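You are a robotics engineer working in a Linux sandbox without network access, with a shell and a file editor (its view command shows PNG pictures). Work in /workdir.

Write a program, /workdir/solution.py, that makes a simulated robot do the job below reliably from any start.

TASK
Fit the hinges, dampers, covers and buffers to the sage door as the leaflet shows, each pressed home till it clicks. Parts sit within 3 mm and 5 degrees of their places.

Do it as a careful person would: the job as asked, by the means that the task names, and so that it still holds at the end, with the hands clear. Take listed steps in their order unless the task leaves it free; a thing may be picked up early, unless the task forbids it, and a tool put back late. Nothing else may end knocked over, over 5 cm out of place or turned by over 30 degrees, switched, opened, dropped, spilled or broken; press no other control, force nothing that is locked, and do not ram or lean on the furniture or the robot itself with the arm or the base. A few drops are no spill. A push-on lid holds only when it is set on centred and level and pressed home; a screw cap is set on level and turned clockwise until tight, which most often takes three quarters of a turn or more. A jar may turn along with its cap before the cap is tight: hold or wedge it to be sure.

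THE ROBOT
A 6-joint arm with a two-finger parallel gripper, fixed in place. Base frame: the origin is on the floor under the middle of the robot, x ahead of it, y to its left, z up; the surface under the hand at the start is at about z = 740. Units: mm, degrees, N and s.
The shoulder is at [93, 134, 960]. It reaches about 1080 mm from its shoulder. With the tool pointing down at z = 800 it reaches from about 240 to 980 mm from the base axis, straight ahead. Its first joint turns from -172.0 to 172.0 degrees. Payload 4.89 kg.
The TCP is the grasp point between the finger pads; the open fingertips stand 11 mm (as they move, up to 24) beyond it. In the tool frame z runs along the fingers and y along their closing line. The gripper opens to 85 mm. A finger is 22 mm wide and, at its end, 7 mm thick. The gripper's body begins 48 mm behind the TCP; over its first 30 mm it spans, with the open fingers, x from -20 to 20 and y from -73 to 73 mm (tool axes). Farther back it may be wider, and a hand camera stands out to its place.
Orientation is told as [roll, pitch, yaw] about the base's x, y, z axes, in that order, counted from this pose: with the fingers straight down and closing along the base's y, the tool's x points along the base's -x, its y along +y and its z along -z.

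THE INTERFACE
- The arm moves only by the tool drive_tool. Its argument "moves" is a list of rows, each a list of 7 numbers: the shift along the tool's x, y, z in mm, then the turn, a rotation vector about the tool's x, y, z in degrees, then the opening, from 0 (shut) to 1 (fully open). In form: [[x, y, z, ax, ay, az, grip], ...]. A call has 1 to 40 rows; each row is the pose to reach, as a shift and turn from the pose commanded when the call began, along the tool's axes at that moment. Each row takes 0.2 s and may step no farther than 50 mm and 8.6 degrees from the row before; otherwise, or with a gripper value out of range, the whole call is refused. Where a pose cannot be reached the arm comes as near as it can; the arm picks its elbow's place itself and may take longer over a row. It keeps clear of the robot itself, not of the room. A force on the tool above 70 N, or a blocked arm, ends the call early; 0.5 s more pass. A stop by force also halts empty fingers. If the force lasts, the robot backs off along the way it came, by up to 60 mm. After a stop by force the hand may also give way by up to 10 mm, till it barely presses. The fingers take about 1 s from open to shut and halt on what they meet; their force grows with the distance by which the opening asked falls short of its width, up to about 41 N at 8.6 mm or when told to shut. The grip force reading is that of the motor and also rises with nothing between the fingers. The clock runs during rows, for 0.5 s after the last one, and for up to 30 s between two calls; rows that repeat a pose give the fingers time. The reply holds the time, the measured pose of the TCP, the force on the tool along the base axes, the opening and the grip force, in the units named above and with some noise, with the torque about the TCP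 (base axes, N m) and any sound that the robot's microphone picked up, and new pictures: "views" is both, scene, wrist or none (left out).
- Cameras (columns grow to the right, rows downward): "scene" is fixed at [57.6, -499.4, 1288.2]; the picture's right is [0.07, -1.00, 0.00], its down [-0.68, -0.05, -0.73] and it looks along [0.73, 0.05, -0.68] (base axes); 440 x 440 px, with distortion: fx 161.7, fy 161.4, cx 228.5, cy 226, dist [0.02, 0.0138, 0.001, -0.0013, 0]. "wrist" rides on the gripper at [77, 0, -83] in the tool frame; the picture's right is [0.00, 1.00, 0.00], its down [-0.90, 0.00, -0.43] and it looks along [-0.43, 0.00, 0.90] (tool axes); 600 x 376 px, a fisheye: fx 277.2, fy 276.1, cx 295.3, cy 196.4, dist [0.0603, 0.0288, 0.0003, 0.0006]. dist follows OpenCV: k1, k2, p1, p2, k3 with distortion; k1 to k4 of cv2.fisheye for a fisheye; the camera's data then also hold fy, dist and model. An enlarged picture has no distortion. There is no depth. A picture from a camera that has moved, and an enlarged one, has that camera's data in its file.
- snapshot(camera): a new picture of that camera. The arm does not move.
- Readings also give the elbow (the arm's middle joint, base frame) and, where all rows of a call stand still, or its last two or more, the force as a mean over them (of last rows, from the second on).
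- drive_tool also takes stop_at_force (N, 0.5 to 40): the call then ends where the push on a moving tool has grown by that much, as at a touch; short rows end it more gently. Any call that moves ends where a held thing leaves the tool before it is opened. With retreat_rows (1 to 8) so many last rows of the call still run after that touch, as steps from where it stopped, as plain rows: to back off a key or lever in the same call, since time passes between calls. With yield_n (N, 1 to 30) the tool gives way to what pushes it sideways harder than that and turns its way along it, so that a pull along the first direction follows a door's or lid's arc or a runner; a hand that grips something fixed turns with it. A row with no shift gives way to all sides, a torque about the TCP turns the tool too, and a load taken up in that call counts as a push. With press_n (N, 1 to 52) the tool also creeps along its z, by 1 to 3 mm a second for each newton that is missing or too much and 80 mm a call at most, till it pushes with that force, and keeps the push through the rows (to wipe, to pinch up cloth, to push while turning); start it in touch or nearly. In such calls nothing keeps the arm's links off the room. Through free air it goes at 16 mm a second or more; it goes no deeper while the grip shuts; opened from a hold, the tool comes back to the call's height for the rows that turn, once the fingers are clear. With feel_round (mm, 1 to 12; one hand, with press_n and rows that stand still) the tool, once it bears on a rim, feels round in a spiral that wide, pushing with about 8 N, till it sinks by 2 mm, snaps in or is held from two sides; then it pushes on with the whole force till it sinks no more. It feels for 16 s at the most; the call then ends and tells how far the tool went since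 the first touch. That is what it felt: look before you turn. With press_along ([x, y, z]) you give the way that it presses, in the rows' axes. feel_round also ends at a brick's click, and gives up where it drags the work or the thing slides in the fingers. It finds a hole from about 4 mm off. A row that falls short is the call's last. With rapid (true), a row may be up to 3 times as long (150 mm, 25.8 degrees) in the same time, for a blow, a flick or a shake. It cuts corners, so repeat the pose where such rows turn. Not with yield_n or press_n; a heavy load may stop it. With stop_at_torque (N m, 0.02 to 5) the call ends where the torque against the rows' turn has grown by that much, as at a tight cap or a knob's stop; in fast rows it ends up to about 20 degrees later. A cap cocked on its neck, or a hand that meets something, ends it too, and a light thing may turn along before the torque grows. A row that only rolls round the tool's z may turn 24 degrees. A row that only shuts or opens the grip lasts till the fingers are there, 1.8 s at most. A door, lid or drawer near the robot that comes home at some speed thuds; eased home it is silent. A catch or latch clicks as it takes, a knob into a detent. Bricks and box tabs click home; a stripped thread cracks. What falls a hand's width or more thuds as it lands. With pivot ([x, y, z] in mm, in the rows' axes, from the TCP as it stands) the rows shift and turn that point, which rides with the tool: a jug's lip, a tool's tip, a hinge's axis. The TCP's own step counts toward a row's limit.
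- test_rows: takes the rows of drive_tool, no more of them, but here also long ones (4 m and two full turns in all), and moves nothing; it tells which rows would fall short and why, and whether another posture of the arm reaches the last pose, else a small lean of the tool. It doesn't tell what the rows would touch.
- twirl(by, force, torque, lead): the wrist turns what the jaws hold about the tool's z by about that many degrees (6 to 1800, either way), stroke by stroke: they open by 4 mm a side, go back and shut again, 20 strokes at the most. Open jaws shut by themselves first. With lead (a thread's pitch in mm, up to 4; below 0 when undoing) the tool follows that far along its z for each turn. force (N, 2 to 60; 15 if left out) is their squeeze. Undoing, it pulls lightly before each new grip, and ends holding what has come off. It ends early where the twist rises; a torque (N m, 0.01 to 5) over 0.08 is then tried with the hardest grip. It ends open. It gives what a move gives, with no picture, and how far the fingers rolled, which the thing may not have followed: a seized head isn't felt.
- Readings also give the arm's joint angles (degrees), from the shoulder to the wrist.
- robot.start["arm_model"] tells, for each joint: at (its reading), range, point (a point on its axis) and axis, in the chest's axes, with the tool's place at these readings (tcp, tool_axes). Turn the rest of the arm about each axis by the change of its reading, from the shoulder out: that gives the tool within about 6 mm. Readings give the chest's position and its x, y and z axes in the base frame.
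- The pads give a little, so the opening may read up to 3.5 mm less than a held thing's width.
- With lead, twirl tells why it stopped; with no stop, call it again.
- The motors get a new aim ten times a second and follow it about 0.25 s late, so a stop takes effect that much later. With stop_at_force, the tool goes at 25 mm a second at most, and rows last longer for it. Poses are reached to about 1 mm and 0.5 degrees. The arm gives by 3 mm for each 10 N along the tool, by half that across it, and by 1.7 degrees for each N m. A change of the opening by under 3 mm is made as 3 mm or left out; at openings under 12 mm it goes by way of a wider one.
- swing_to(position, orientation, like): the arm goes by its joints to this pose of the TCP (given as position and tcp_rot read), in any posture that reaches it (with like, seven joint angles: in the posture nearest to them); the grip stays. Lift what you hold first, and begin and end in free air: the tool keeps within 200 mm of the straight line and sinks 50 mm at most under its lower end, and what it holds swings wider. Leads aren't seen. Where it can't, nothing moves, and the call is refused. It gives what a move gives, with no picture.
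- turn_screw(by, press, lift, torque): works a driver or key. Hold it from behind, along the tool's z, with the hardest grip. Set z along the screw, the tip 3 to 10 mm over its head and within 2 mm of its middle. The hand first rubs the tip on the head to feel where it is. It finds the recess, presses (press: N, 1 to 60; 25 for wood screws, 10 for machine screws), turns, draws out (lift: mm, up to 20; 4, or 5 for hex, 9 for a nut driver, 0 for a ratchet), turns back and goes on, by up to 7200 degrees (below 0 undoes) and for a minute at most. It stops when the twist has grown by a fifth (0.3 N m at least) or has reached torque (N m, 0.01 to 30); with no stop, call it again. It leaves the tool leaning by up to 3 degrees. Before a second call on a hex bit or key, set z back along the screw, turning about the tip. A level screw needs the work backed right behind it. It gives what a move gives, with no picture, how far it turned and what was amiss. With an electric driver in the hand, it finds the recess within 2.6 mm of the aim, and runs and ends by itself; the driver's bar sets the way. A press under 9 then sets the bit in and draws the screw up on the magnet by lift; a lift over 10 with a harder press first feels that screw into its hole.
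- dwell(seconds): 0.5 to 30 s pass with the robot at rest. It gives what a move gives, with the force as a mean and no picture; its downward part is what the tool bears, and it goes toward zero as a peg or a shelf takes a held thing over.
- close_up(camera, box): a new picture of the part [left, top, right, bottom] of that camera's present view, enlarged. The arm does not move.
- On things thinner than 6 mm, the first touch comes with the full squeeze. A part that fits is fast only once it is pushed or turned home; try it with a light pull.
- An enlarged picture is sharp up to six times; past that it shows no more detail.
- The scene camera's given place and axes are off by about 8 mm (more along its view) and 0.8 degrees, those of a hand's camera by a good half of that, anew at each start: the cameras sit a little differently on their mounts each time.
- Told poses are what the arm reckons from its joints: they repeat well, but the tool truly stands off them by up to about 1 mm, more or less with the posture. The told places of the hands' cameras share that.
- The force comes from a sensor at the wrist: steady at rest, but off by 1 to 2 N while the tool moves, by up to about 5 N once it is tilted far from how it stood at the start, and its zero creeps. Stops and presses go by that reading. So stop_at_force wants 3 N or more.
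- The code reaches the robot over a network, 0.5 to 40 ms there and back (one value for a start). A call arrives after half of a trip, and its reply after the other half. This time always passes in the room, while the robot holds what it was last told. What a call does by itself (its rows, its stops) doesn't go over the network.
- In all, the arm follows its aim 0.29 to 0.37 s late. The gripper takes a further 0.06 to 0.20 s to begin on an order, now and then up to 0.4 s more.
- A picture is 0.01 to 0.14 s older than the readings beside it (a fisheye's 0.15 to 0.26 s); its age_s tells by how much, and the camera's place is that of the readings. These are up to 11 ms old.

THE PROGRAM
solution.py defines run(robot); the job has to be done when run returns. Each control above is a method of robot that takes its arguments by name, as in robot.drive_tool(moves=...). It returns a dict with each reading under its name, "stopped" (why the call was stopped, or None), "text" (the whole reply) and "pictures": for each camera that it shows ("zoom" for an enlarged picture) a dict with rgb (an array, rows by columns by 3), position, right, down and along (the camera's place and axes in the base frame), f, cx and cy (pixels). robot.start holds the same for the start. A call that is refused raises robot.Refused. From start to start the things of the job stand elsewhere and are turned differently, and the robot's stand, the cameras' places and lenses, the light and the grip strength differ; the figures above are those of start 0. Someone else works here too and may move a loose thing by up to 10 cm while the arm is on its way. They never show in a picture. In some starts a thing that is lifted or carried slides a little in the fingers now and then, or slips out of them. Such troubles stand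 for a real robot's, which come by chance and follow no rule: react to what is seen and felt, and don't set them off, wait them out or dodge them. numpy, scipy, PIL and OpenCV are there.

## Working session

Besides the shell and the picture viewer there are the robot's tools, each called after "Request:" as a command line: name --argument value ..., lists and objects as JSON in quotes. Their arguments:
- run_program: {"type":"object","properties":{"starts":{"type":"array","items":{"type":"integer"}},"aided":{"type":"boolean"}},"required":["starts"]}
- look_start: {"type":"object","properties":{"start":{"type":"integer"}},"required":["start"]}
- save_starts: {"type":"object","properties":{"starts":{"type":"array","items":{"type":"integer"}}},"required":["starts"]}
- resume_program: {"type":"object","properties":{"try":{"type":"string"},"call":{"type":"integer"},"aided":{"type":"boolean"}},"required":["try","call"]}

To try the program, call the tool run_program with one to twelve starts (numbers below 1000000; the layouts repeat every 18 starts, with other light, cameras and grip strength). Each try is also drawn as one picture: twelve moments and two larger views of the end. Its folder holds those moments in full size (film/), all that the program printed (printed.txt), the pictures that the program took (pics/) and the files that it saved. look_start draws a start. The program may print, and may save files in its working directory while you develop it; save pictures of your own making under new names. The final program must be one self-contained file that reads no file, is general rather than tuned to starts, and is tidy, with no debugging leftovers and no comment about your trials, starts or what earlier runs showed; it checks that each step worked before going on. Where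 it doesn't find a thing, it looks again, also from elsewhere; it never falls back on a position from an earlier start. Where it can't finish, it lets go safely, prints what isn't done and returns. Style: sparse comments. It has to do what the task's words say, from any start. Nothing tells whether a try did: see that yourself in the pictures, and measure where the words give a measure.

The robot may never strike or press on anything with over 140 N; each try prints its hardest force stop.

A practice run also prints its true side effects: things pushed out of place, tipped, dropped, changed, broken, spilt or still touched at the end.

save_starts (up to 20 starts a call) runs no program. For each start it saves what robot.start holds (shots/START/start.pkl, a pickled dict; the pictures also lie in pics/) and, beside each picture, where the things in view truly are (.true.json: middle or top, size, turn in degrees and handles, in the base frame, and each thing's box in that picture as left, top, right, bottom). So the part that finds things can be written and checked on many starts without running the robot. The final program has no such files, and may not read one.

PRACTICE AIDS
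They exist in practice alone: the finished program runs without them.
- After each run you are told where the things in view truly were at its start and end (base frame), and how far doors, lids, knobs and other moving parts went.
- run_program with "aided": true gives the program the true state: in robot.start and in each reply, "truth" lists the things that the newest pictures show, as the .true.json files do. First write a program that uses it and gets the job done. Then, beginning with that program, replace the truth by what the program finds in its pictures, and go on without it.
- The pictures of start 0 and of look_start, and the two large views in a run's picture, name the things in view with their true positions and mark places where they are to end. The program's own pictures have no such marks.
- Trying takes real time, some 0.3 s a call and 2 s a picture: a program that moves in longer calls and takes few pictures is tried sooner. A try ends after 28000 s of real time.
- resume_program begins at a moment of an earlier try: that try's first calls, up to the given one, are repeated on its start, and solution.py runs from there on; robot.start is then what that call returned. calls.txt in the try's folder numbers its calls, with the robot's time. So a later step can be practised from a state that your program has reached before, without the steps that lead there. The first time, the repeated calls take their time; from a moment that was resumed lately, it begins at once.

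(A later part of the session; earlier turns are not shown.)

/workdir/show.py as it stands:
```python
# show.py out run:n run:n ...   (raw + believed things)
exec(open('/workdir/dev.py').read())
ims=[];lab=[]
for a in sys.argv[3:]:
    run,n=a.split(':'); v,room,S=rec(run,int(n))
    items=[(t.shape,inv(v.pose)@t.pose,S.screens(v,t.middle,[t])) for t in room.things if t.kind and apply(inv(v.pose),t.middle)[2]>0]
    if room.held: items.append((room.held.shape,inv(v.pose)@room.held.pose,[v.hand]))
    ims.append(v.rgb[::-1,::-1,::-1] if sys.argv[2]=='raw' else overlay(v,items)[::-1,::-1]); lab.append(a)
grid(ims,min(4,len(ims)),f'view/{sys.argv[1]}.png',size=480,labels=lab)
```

```bash
cd /workdir; ls runs | tail -20; cut -c1-200 runs/035_start301/log.txt | sed -n 1,140p
```

```text
033_start224
033_start225
033_start226
033_start227
034_start228
034_start229
034_start230
034_start231
034_start232
034_start233
034_start235
034_start242
034_start246
034_start248
034_start251
034_start253
035_start300
035_start301
035_start302
035_start303
[  17.4 c13 v4] door [684.7  150.25 785.77   0.     0.   -89.98] fix [-0.03 -0.51 21.12 -0.32  0.23 -0.1 ]
[  17.4 c13 v4] ===== left hinge
[  17.4 c13 v4] survey 0
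[  33.2 c27 v11] fixture REST [-344.6   -4.7  -46.2] 0.85
[  36.1 c29 v12] fixture LEAFLET [-65.2 325.5 -46. ] 0.74
[  36.1 c29 v12] inspect [ 225.8 -162.5  -38. ]
[  42.4 c33 v14]   identify [ 225.3 -161.5  -38. ] 573 17 -0.65 -> ('arm cover', array([ 224.5, -161.5,  -41.1]), array([-0.01,  0.01, -1.  ])) 1.3s
[  42.4 c33 v14]   identify [166.5 -82.1 -38. ] 48 12 -1.12 -> None 1.8s
[  42.4 c33 v14] inspect [-329.    99.5  -38. ]
[  51.4 c37 v16]   identify [-287.3  121.4  -38. ] 148 9 0.21 -> ('buffer', array([-287. ,  122.7,  -39.8]), array([ 1., -0.,  0.])) 0.5s
[  51.4 c37 v16]   identify [-330.   100.4  -38. ] 138 7 0.2 -> ('buffer', array([-331.1,  100.6,  -39.8]), array([ 1., -0.,  0.])) 0.7s
[  51.4 c37 v16] inspect [504.3  66.  -38. ]
[  59.2 c41 v18]   identify [509.4  64.3 -38. ] 1336 34 -0.92 -> ('cup cover', array([504.7,  67.3, -42.1]), array([-0.,  0., -1.])) 1.5s
[  59.2 c41 v18] inspect [342.4 162.9 -38. ]
[  65.1 c45 v20]   identify [346.5 163.  -38. ] 1300 32 -0.79 -> ('cup cover', array([342. , 164.9, -42.1]), array([ 0., -0., -1.])) 3.1s
[  65.1 c45 v20] inspect [434.4 126.6 -38. ]
[  72.7 c49 v22]   identify [433.3 126.1 -38. ] 842 21 -0.21 -> ('damper', array([430.2, 126.9, -35.5]), array([-0.,  0., -1.])) 0.6s
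[  72.7 c49 v22] inspect [ 398.5 -146.2  -38. ]
[  77.8 c53 v24]   identify [ 398.6 -144.9  -38. ] 573 17 -0.61 -> ('arm cover', array([ 397.9, -144.5,  -40.4]), array([-0.,  0., -1.])) 1.7s
[  77.8 c53 v24] inspect [ 196.4 -256.8  -38. ]
[  84.0 c57 v26]   identify [ 192.5 -258.8  -38. ] 777 21 -0.15 -> ('damper', array([ 197.3, -261.4,  -35.6]), array([-0.,  0., -1.])) 0.8s
[  84.0 c57 v26] inspect [-300.1   58.5   -6.2]
[  88.2 c59 v27] inspect [-360.3 -157.8  -38. ]
[  92.5 c63 v29]   identify [-365.5 -140.6  -38. ] 2665 56 -0.01 -> ('hinge', array([-365.5, -154.6,  -33.3]), array([-0.  ,  0.3 , -0.96])) 2.9s
[  92.5 c63 v29] inspect [-224.2 -168.9  -38. ]
[ 100.2 c67 v31]   identify [-223.2 -161.3  -38. ] 2831 56 0.39 -> ('hinge', array([-224.4, -167.1,  -33.5]), array([-0.  ,  0.31, -0.95])) 2.8s
[ 100.2 c67 v31]   identify [-180.  -161.8  -38. ] 80 9 -0.14 -> None 0.5s
[ 100.2 c67 v31] search hinges [0. 0. 0.] inf
[ 100.2 c67 v31] stock {'hinge': 2, 'cup cover': 2, 'damper': 2, 'arm cover': 2, 'buffer': 2}
[ 100.2 c67 v31] pick fit hinge [-365.5 -154.6  -32.3] cost 28 w 17.8 open 38 lean 17/0 [ 0.   28.   33.08]
[ 105.6 c69 v32]   fit HINGE [-0.42 -0.38 -0.85  0.48  0.07  0.01] 0.85
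[ 113.6 c74 v32]   picked True width 18.0 34.8 [-0.46  0.    0.34  0.    0.11  0.  ]
[ 121.9 c77 v32] DROP hinge at [-109.3   94.9   18.7]
[ 126.8 c80 v32] !!! left hinge: test drop
[ 130.0 c82 v32] inspect [-109.4  123.1   16. ]
[ 134.5 c86 v34]   identify [-102.9  129.7   16. ] 2497 55 -0.14 -> ('hinge', array([-109.8,  129.8,   13.3]), array([-0.  ,  0.23, -0.97])) 10.9s
[ 134.5 c86 v34] search hinges [-109.4  123.1   16. ] 100
[ 134.5 c86 v34] pick fit hinge [-109.8  129.8   13.3] cost 26 w 17.8 open 38 lean 13/0 [ 0.   28.   33.08]
[ 148.0 c88 v35]   fit HINGE [-0.03 -0.47  0.24  0.49 -0.02  0.07] 0.9
[ 156.0 c93 v35]   picked True width 18.0 35.5 [-0.22  0.    0.07  0.    0.05  0.  ]
[ 160.1 c96 v36]   in hand [-0.23  0.32  0.24  0.02  0.14  0.04] 0.8 free [-0.23  0.32  0.24  0.02  0.15  0.04] 0.8
[ 160.1 c96 v36]   took [-0.23  0.32  0.24  0.02  0.14  0.04]
[ 160.1 c96 v36]   fit BORE [-0.06 -0.37 -0.   -0.    0.   -0.1 ] 0.84
[ 160.1 c96 v36]   fit BORE [-0.05  0.12 -0.   -0.   -0.   -0.09] 0.85
[ 166.1 c99 v36]   touch 0.85 lat [0.08 0.01] True
[ 167.8 c100 v36]   push 2 [0.08 0.01 0.85] F [ 0.02 -0.27  0.92] w 18.0
[ 170.4 c103 v37]   fit HINGE [ 0.38 -0.11  0.01  0.22 -0.27 -0.26] 0.91
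[ 170.4 c103 v37] press hinge
[ 176.7 c107 v37]   touch 1.3 lat [-0.15 -0.18] True
[ 178.4 c108 v37]    heard  snap
[ 178.4 c108 v37]   push 27 [-0.45  0.02  0.1 ] F [-4.57 -1.14 19.4 ] w 0.0
[ 180.1 c109 v37]   push 2 [-0.45  0.12  0.4 ] F [-1.06 -0.48  6.95] w 0.0
[ 185.3 c114 v39] PERCHVIEW
[ 185.3 c114 v39] ===== right hinge
[ 185.3 c114 v39] pick fit hinge [-224.4 -167.1  -32.5] cost 29 w 17.8 open 38 lean 18/0 [ 0.   28.   33.08]
[ 188.6 c116 v40]   fit HINGE [-0.34  0.26 -0.64  0.86 -0.3   0.04] 0.76
[ 196.6 c121 v40]   picked True width 18.0 34.7 [ 0.12  0.    0.05  0.   -0.08  0.  ]
[ 204.2 c124 v40] DROP hinge at [110.4  91.1  17.9]
[ 209.1 c127 v40] !!! right hinge: test drop
[ 212.1 c129 v40] inspect [110.3 119.5   2. ]
[ 215.7 c133 v42]   identify [113.  105.4   8. ] 2164 47 -0.08 -> ('hinge', array([109.3, 126.2,  14.2]), array([ 0.02,  0.23, -0.97])) 10.0s
[ 215.7 c133 v42] search hinges [110.3 119.5   2. ] 100
[ 215.7 c133 v42] pick fit hinge [109.3 126.2  14.2] cost 26 w 17.8 open 38 lean 13/0 [ 0.   28.   33.08]
[ 228.1 c135 v43]   fit HINGE [-0.15 -0.64  0.08  0.43 -0.22 -0.1 ] 0.87
[ 236.1 c140 v43]   picked True width 18.0 34.7 [-0.1   0.    0.04  0.    0.32  0.  ]
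[ 239.9 c143 v44]   in hand [-0.08  0.34  0.13  0.28 -0.04 -0.02] 0.79 free [-0.08  0.34  0.13  0.28 -0.05 -0.02] 0.79
[ 239.9 c143 v44]   took [-0.08  0.34  0.13  0.28 -0.04 -0.02]
[ 239.9 c143 v44]   fit BORE [-0.1  -0.31 -0.   -0.   -0.   -0.06] 0.92
[ 239.9 c143 v44]   fit BORE [-0.1   0.19 -0.   -0.   -0.   -0.06] 0.92
[ 245.8 c146 v44]   touch 1.09 lat [0.14 0.23] True
[ 247.5 c147 v44]   push 2 [0.14 0.23 1.09] F [-0.23 -0.48  1.36] w 18.0
[ 250.3 c150 v45]   fit HINGE [ 0.12  0.32 -0.17  0.16 -0.11  0.15] 0.87
[ 250.3 c150 v45] press hinge
[ 256.5 c154 v45]   touch 1.2 lat [0.2  0.27] True
[ 258.2 c155 v45]    heard  snap
[ 258.2 c155 v45]   push 27 [-0.1   0.17 -0.1 ] F [-5.69  0.16 19.39] w 0.0
[ 259.9 c156 v45]   push 2 [-0.1   0.27  0.2 ] F [-1.52 -0.58  6.67] w 0.0
[ 261.2 c157 v45] ===== left cup cover
[ 261.2 c157 v45] pick fit cup cover [504.7  67.3 -42. ] cost 27 w 67.6 open 84 lean 0/0 [ 0.    0.   14.63]
[ 264.2 c159 v46]   fit CUP_COVER [-0.46 -0.52 -0.01  0.   -0.    0.09] 1.0
[ 264.2 c159 v46]   fit CUP_COVER [ 0.46  0.53 -0.01 -0.   -0.    0.2 ] 0.98
[ 270.1 c162 v46]   touch 0.08 lat [ 0.33 -0.01] True
[ 270.1 c162 v46]   fit CUP_COVER [-0.    0.06  0.02  0.   -0.   -0.01] 1.0
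[ 275.5 c165 v46]   picked True width 68.0 34.0 [0.01 0.   0.71 0.   0.2  0.  ]
[ 282.6 c168 v47]   in hand [-0.04 -0.    0.03  0.03  0.41 -0.13] 1.0 free [-0.13  0.    0.14  0.03  0.33 -0.13] 1.0
[ 282.6 c168 v47]   took [-0.04 -0.    0.03  0.03  0.41 -0.13]
[ 282.6 c168 v47]   fit HINGE [ 0.11  0.27 -0.   -0.    0.   -0.1 ] 0.85
[ 282.6 c168 v47]   fit HINGE [ 0.11 -0.22 -0.   -0.    0.   -0.1 ] 0.85
[ 285.9 c170 v47] DROP cup cover at [-110.4   74.    16. ]
[ 295.0 c176 v48]   fit CUP_COVER [ 0.13  0.71  0.11  0.56  0.15 -1.18] 0.9
[ 295.0 c176 v48] press cup cover
[ 301.2 c180 v48]   touch 1.5 lat [0.21 0.14] True
[ 303.0 c181 v48]    heard  snap
[ 303.0 c181 v48]   push 27 [0.11 0.14 0.1 ] F [-6.14 -1.77 19.51] w 0.0
[ 304.7 c182 v48]   push 2 [0.01 0.24 0.3 ] F [-1.62 -0.98  6.12] w 0.0
[ 309.9 c187 v50] PERCHVIEW
[ 309.9 c187 v50] ===== right cup cover
[ 309.9 c187 v50] pick fit cup cover [342.  164.9 -42. ] cost 42 w 67.6 open 84 lean 0/0 [ 0.    0.   14.63]
[ 312.3 c189 v51]   fit CUP_COVER [ 1.03  0.49 -0.07  0.01 -0.    0.24] 1.0
[ 312.3 c189 v51]   fit CUP_COVER [-1.03 -0.56 -0.04 -0.   -0.    0.2 ] 0.73
[ 319.5 c193 v51]   touch 2.13 lat [0.25 1.01] True
[ 319.5 c193 v51]   fit CUP_COVER [ 0.63  0.89 -0.01  0.    0.   -0.01] 0.5
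[ 324.2 c196 v51]   picked True width 68.0 33.8 [-0.63  0.   -0.56 -0.    0.02  0.  ]
[ 331.8 c200 v52]   in hand [ 0.41 -0.31  0.12  0.1   1.98 -0.2 ] 0.97 free [-1.11  0.37  1.9   0.07  0.44 -0.22] 1.0
[ 331.8 c200 v52]   took [-1.11  0.37  1.9   0.07  0.44 -0.22]
[ 331.8 c200 v52]   fit HINGE [ 0.36  1.04  0.   -0.    0.   -0.13] 0.84
[ 331.8 c200 v52]   fit HINGE [-0.14  0.04  0.   -0.    0.   -0.13] 0.83
[ 336.3 c203 v52] DROP cup cover at [110.2  75.2   9.5]
[ 345.2 c209 v53]   fit CUP_COVER [-0.06  1.17  0.19 -0.12 -0.   -0.36] 0.78
[ 345.2 c209 v53] press cup cover
[ 354.3 c214 v53]   touch 1.59 lat [ 0.24 -0.17] True
[ 356.0 c215 v53]    heard  snap
[ 356.0 c215 v53]   push 27 [ 0.34 -0.07  0.19] F [-5.65 -0.12 19.76] w 0.0
[ 357.7 c216 v53]   push 2 [0.34 0.03 0.39] F [-1.39 -0.63  6.65] w 0.0
[ 359.0 c217 v53] ===== left damper
[ 359.0 c217 v53] pick fit damper [ 197.3 -261.4  -35.5] cost 34 w 23.4 open 43 lean 0/0 [ 0.    0.   19.87]
[ 361.1 c219 v54]   fit DAMPER [ 0.13 -0.24  0.03  0.    0.    0.28] 0.99
[ 361.1 c219 v54]   fit DAMPER [-0.09  0.18  0.03 -0.    0.    0.28] 0.83
[ 366.8 c222 v54]   touch 0.31 lat [-0.12 -0.08] True
[ 366.8 c222 v54]   fit DAMPER [ 0.   -0.05  0.03  0.    0.    0.01] 0.99
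[ 371.3 c225 v54]   picked True width 23.6 34.4 [-0.07  0.    0.29  0.   -0.01  0.  ]
[ 377.0 c228 v55]   in hand [ 0.42  0.42  0.04  0.03 -0.11  0.08] 0.94 free [ 0.22  0.4   0.26  0.02 -0.46  0.12] 0.94
[ 377.0 c228 v55]   took [ 0.42  0.42  0.04  0.03 -0.11  0.08]
[ 377.0 c228 v55]   fit HINGE [ 0.09  0.08  0.    0.   -0.   -0.35] 0.87
[ 377.0 c228 v55]   fit HINGE [ 0.12  0.93  0.   -0.    0.   -0.26] 0.75
[ 382.5 c231 v55]   touch 1.35 lat [-0.13  0.23] True
[ 384.2 c232 v55]   push 16 [-0.23  0.53  1.05] F [-3.23 -1.41 13.31] w 23.6
[ 385.9 c233 v55]    heard  snap
[ 385.9 c233 v55]   push 23 [-0.33  0.23 -0.15] F [-5.81 -2.11 21.05] w 23.6
[ 387.6 c234 v55]   push 2 [-0.33  0.23 -0.05] F [-1.69 -1.48  6.37] w 23.6
[ 394.1 c240 v57] PERCHVIEW
[ 394.1 c240 v57] ===== right damper
[ 394.1 c240 v57] pick fit damper [430.2 126.9 -35.5] cost 34 w 23.4 open 43 lean 0/0 [ 0.    0.   19.87]
[ 398.2 c243 v58]   fit DAMPER [-0.42 -0.54  0.03  0.   -0.    0.26] 0.99
[ 398.2 c243 v58]   fit DAMPER [ 0.46  0.47  0.02 -0.    0.    0.25] 0.82
[ 403.9 c246 v58]   touch 0.11 lat [-0.21 -0.23] True
[ 403.9 c246 v58]   fit DAMPER [-0.    0.02  0.03  0.   -0.   -0.  ] 0.99
[ 408.5 c249 v58]   picked True width 23.6 35.0 [ 0.08  0.    0.11  0.   -0.31  0.  ]
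[ 416.1 c252 v58] DROP damper at [110.7 122.8  44.2]
[ 420.8 c255 v58] !!! right damper: test drop
```

```bash
cd /workdir; cut -c1-220 runs/035_start301/log.txt | sed -n 140,175p; echo; grep -n "PERCHVIEW\|DROP\|perch.*->.(" runs/035_start30*/log.txt | cut -c1-230
```

```text
[ 420.8 c255 v58] !!! right damper: test drop
[ 424.0 c257 v58] inspect [110.6 118.6   2. ]
[ 426.1 c259 v59] search hinges [110.6 118.6   2. ] 100
[ 431.2 c263 v61]   identify perch [110.2  76.2   8. ] 0 24 -0.5 -> None 6.9s
[ 431.2 c263 v61]   identify perch [110.3 110.2  21. ] 0 24 -0.5 -> None 13.8s
[ 431.2 c263 v61]   identify perch [110.3 133.2  21. ] 0 24 -0.5 -> None 15.2s
[ 431.2 c263 v61]   identify perch [110.4 156.2  21. ] 0 24 -0.5 -> None 13.8s
[ 464.9 c267 v63] inspect [-170.2  -58.9    8. ]
[ 467.3 c269 v64] survey 0
[ 480.3 c281 v70] inspect [ 496.1 -393.2  -38. ]
[ 485.3 c283 v71] inspect [548.7 357.4 -38. ]
[ 488.8 c285 v72] search hinges [0. 0. 0.] inf
[ 495.9 c289 v74]   identify perch [-110.2   75.5    8. ] 0 24 -0.5 -> None 10.1s
[ 495.9 c289 v74]   identify perch [-109.9  109.5   21. ] 0 24 -0.5 -> None 16.8s
[ 495.9 c289 v74]   identify perch [-109.6  132.5   21. ] 0 24 -0.5 -> None 17.3s
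[ 495.9 c289 v74]   identify perch [-109.4  155.5   21. ] 0 24 -0.5 -> None 14.4s
[ 530.4 c293 v76]   identify perch [110.2  76.2   8. ] 0 24 -0.5 -> None 6.1s
[ 530.4 c293 v76]   identify perch [110.3 110.2  21. ] 0 24 -0.5 -> None 11.7s
[ 530.4 c293 v76]   identify perch [110.3 133.2  21. ] 0 24 -0.5 -> None 13.9s
[ 530.4 c293 v76]   identify perch [110.4 156.2  21. ] 0 24 -0.5 -> None 11.5s
[ 530.4 c293 v76] stock {'hinge': 2, 'cup cover': 2, 'damper': 1, 'arm cover': 2, 'buffer': 2}
[ 530.4 c293 v76] survey 35
[ 574.3 c305 v82] inspect [-289.2 -169.6  -38. ]
[ 577.9 c307 v83] inspect [-248.6   28.2  -26.2]
[ 579.7 c309 v84] inspect [-249.4  -19.9  -26.2]
[ 581.1 c311 v85] inspect [-630.7 -202.9  -38. ]
[ 583.5 c313 v86] inspect [561.1 412.7 -38. ]
[ 583.5 c313 v86] inspect [564.3 372.2 -38. ]
[ 589.8 c315 v87] inspect [  42.4 -519.4  -38. ]
[ 593.9 c316 v87] !!! right damper: the arm fell short
[ 595.2 c317 v87] survey 0
[ 608.8 c329 v93] inspect [ 495.3 -393.5  -38. ]
[ 613.9 c331 v94] inspect [546.6 354.9 -38. ]
[ 617.4 c333 v95] search hinges [0. 0. 0.] inf
[ 624.3 c337 v97]   identify perch [-110.2   75.5    8. ] 0 24 -0.5 -> None 7.0s
[ 624.3 c337 v97]   identify perch [-109.9  109.5   21. ] 0 24 -0.5 -> None 12.9s

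runs/035_start300/log.txt:36:[ 131.8 c83 v35] DROP hinge at [-109.9   87.6   20.7]
runs/035_start300/log.txt:43:[ 154.6 c100 v38] PERCHVIEW
runs/035_start300/log.txt:52:[ 176.2 c113 v40] DROP hinge at [110.5  87.   11.3]
runs/035_start300/log.txt:88:[ 280.8 c174 v49] DROP cup cover at [-110.2   72.3   13.7]
runs/035_start300/log.txt:113:[ 363.3 c212 v56] PERCHVIEW
runs/035_start300/log.txt:133:[ 409.9 c239 v59] DROP cup cover at [109.6  74.6  10.5]
runs/035_start300/log.txt:151:[ 454.0 c265 v62] DROP damper at [-110.2  115.8   33.9]
runs/035_start300/log.txt:158:[ 477.0 c282 v65] PERCHVIEW
runs/035_start300/log.txt:166:[ 503.6 c295 v66] DROP damper at [121.2 114.8  47.1]
runs/035_start300/log.txt:220:[ 691.6 c385 v78] DROP arm cover at [-98.1 138.1  54.2]
runs/035_start300/log.txt:272:[ 873.5 c474 v95] PERCHVIEW
runs/035_start300/log.txt:291:[ 935.9 c504 v98] DROP arm cover at [109.3 148.1  38.2]
runs/035_start300/log.txt:308:[ 982.2 c531 v101] DROP buffer at [-148.5  -85.1    3.6]
runs/035_start300/log.txt:354:[1113.9 c600 v110] DROP buffer at [150.4 -84.5  11. ]
runs/035_start301/log.txt:33:[ 121.9 c77 v32] DROP hinge at [-109.3   94.9   18.7]
runs/035_start301/log.txt:53:[ 185.3 c114 v39] PERCHVIEW
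runs/035_start301/log.txt:58:[ 204.2 c124 v40] DROP hinge at [110.4  91.1  17.9]
runs/035_start301/log.txt:89:[ 285.9 c170 v47] DROP cup cover at [-110.4   74.    16. ]
runs/035_start301/log.txt:96:[ 309.9 c187 v50] PERCHVIEW
runs/035_start301/log.txt:108:[ 336.3 c203 v52] DROP cup cover at [110.2  75.2   9.5]
runs/035_start301/log.txt:131:[ 394.1 c240 v57] PERCHVIEW
runs/035_start301/log.txt:139:[ 416.1 c252 v58] DROP damper at [110.7 122.8  44.2]
runs/035_start301/log.txt:576:[2956.2 c1204 v503] DROP arm cover at [-110.4  148.8   34.4]
runs/035_start301/log.txt:583:[2978.7 c1221 v506] PERCHVIEW
runs/035_start301/log.txt:595:[3001.5 c1234 v508] DROP arm cover at [110.2 150.   45.6]
runs/035_start301/log.txt:867:[4696.0 c1749 v753] DROP buffer at [-148.8  -84.8    9. ]
runs/035_start302/log.txt:47:[ 285.1 c97 v41] DROP hinge at [-109.8   87.3   11.9]
runs/035_start302/log.txt:54:[ 307.1 c114 v44] PERCHVIEW
runs/035_start302/log.txt:59:[ 328.9 c125 v45] DROP hinge at [110.2  81.5  19.9]
runs/035_start302/log.txt:87:[ 417.5 c170 v51] DROP cup cover at [-105.8   72.4   30.6]
runs/035_start302/log.txt:94:[ 442.9 c185 v56]   identify perch [-110.3   75.2    8. ] 0 24 -0.5 -> ('cup cover', array([-106. ,   72.6,    5.9]), array([-0., -0., -1.])) 1.0s
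runs/035_start302/log.txt:113:[ 476.6 c208 v60] PERCHVIEW
runs/035_start302/log.txt:125:[ 499.2 c222 v62] DROP cup cover at [109.2  74.6   8.5]
runs/035_start302/log.txt:156:[ 571.3 c265 v68] DROP damper at [-110.8  114.6   27.9]
runs/035_start302/log.txt:163:[ 593.5 c282 v71] PERCHVIEW
runs/035_start302/log.txt:178:[ 639.6 c308 v73] DROP damper at [105.1 116.8  55.1]
runs/035_start302/log.txt:231:[ 818.5 c389 v88] DROP arm cover at [-114.7  144.5   46.7]
runs/035_start302/log.txt:255:[ 899.8 c428 v98] PERCHVIEW
runs/035_start302/log.txt:280:[ 982.8 c470 v102] DROP arm cover at [109.2 147.8  34.6]
runs/035_start302/log.txt:293:[1022.7 c494 v104] DROP buffer at [-153.8  -81.8   18.4]
runs/035_start302/log.txt:362:[1204.6 c597 v116] DROP buffer at [151.6 -92.5  30.7]
runs/035_start303/log.txt:33:[ 147.4 c75 v31] DROP hinge at [-106.3   86.8   25.4]
runs/035_start303/log.txt:61:[ 242.2 c138 v51] PERCHVIEW
runs/035_start303/log.txt:70:[ 266.0 c152 v53] DROP hinge at [110.4  86.6  13.2]
runs/035_start303/log.txt:84:[ 304.5 c176 v55] DROP cup cover at [-113.1   74.6   32.4]
runs/035_start303/log.txt:92:[ 344.7 c191 v60]   identify perch [-109.7   75.4    8. ] 0 24 -0.5 -> ('cup cover', array([-114. ,   75.1,    6. ]), array([-0., -0., -1.])) 1.2s
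runs/035_start303/log.txt:112:[ 379.7 c215 v64] PERCHVIEW
runs/035_start303/log.txt:127:[ 408.9 c232 v67] DROP cup cover at [110.6  74.5  16. ]
runs/035_start303/log.txt:141:[ 448.2 c256 v69] DROP damper at [-110.1  113.3   37.5]
runs/035_start303/log.txt:252:[1054.1 c476 v149]   identify perch [-109.9  109.9   21. ] 0 24 -0.5 -> ('damper', array([-109.7,  109.2,   26.6]), array([ 0.  ,  0.09, -1.  ])) 3.7s
runs/035_start303/log.txt:271:[1098.8 c502 v153] PERCHVIEW
runs/035_start303/log.txt:283:[1124.6 c517 v155] DROP damper at [110.7 116.9  29.9]
runs/035_start303/log.txt:301:[1166.7 c544 v158] DROP arm cover at [-109.4  149.    42.3]
runs/035_start303/log.txt:308:[1188.8 c561 v161] PERCHVIEW
runs/035_start303/log.txt:320:[1209.5 c574 v163] DROP arm cover at [110.1 147.7  43.2]
runs/035_start303/log.txt:344:[1275.1 c615 v167] DROP buffer at [-148.6  -84.7   14.9]
runs/035_start303/log.txt:383:[1378.0 c675 v174] DROP buffer at [141.8 -83.4  24. ]
```

```bash
cd /workdir; export OMP_NUM_THREADS=1; grep -n "search hinges\|identify perch" runs/035_start303/log.txt | cut -c1-110 | awk 'NR<60'; python show.py o raw 035_start301:60 035_start301:61 035_start301:75 035_start301:76 035_start303:72 035_start303:73 035_start303:148 035_start303:149
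```

```text
28:[ 129.4 c65 v30] search hinges [0. 0. 0.] inf
37:[ 158.7 c84 v33] search hinges [-106.   115.2    2. ] 100
44:[ 203.7 c110 v46] search hinges [0. 0. 0.] inf
91:[ 340.0 c187 v58] search hinges [-113.2   74.8    8. ] 100
92:[ 344.7 c191 v60]   identify perch [-109.7   75.4    8. ] 0 24 -0.5 -> ('cup cover', array([-114. ,   75.1,
93:[ 344.7 c191 v60]   identify perch [-109.7  109.4   21. ] 0 24 -0.5 -> None 0.2s
94:[ 344.7 c191 v60]   identify perch [-109.7  132.4   21. ] 0 24 -0.5 -> None 0.2s
95:[ 344.7 c191 v60]   identify perch [-109.7  155.4   21. ] 0 24 -0.5 -> None 0.2s
146:[ 481.2 c267 v72] search hinges [-110.3  109.     8. ] 100
147:[ 505.9 c271 v74]   identify perch [-110.    75.8    8. ] 0 24 -0.5 -> None 9.3s
148:[ 505.9 c271 v74]   identify perch [-109.9  109.8   21. ] 0 24 -0.5 -> None 19.2s
149:[ 505.9 c271 v74]   identify perch [-109.9  132.8   21. ] 0 24 -0.5 -> None 16.2s
150:[ 505.9 c271 v74]   identify perch [-109.9  155.8   21. ] 0 24 -0.5 -> None 12.0s
160:[ 617.8 c304 v90] search hinges [0. 0. 0.] inf
161:[ 625.0 c309 v92]   identify perch [-110.    75.8    8. ] 0 24 -0.5 -> None 7.8s
162:[ 625.0 c309 v92]   identify perch [-109.9  109.8   21. ] 0 24 -0.5 -> None 17.9s
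163:[ 625.0 c309 v92]   identify perch [-109.9  132.8   21. ] 0 24 -0.5 -> None 15.1s
164:[ 625.0 c309 v92]   identify perch [-109.9  155.8   21. ] 0 24 -0.5 -> None 14.2s
165:[ 659.5 c313 v94]   identify perch [110.3  75.5   8. ] 0 24 -0.5 -> None 6.4s
166:[ 659.5 c313 v94]   identify perch [110.  109.5  21. ] 0 24 -0.5 -> None 12.5s
167:[ 659.5 c313 v94]   identify perch [109.8 132.5  21. ] 0 24 -0.5 -> None 11.8s
168:[ 659.5 c313 v94]   identify perch [109.6 155.5  21. ] 0 24 -0.5 -> None 12.7s
185:[ 735.2 c339 v98] search hinges [436.7 107.9 -38. ] 100
190:[ 763.6 c361 v109] search hinges [0. 0. 0.] inf
191:[ 768.6 c365 v111]   identify perch [-109.8   75.5    8. ] 0 24 -0.5 -> None 7.1s
192:[ 768.6 c365 v111]   identify perch [-109.9  109.5   21. ] 0 24 -0.5 -> None 16.0s
193:[ 768.6 c365 v111]   identify perch [-109.9  132.5   21. ] 0 24 -0.5 -> None 13.8s
194:[ 768.6 c365 v111]   identify perch [-109.9  155.5   21. ] 0 24 -0.5 -> None 15.0s
195:[ 803.0 c369 v113]   identify perch [110.3  75.5   8. ] 0 24 -0.5 -> None 5.9s
196:[ 803.0 c369 v113]   identify perch [110.  109.5  21. ] 0 24 -0.5 -> None 13.1s
197:[ 803.0 c369 v113]   identify perch [109.8 132.5  21. ] 0 24 -0.5 -> None 12.2s
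198:[ 803.0 c369 v113]   identify perch [109.6 155.5  21. ] 0 24 -0.5 -> None 11.4s
215:[ 875.6 c394 v117] search hinges [436.7 107.1 -38. ] 100
220:[ 903.4 c416 v128] search hinges [0. 0. 0.] inf
221:[ 909.1 c420 v130]   identify perch [-109.8   76.1    8. ] 0 24 -0.5 -> None 6.8s
222:[ 909.1 c420 v130]   identify perch [-109.8  110.1   21. ] 0 24 -0.5 -> None 10.9s
223:[ 909.1 c420 v130]   identify perch [-109.8  133.1   21. ] 0 24 -0.5 -> None 10.4s
224:[ 909.1 c420 v130]   identify perch [-109.8  156.1   21. ] 0 24 -0.5 -> None 11.7s
225:[ 944.4 c424 v132]   identify perch [110.3  75.5   8. ] 0 24 -0.5 -> None 7.9s
226:[ 944.4 c424 v132]   identify perch [110.  109.5  21. ] 0 24 -0.5 -> None 11.3s
227:[ 944.4 c424 v132]   identify perch [109.8 132.5  21. ] 0 24 -0.5 -> None 11.1s
228:[ 944.4 c424 v132]   identify perch [109.6 155.5  21. ] 0 24 -0.5 -> None 11.9s
245:[1017.0 c449 v136] search hinges [437.6 107.4 -38. ] 100
250:[1046.2 c471 v147] search hinges [0. 0. 0.] inf
251:[1054.1 c476 v149]   identify perch [-110.    75.9    8. ] 0 24 -0.5 -> None 5.6s
252:[1054.1 c476 v149]   identify perch [-109.9  109.9   21. ] 0 24 -0.5 -> ('damper', array([-109.7,  109.2, 
253:[1054.1 c476 v149]   identify perch [-109.9  132.9   21. ] 0 24 -0.5 -> None 0.2s
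254:[1054.1 c476 v149]   identify perch [-109.9  155.9   21. ] 0 24 -0.5 -> None 0.1s
351:[1288.4 c626 v170] search hinges [-148.8  -84.8    8. ] 100
387:[1389.7 c684 v176] search hinges [142.1 -83.5   8. ] 100
```

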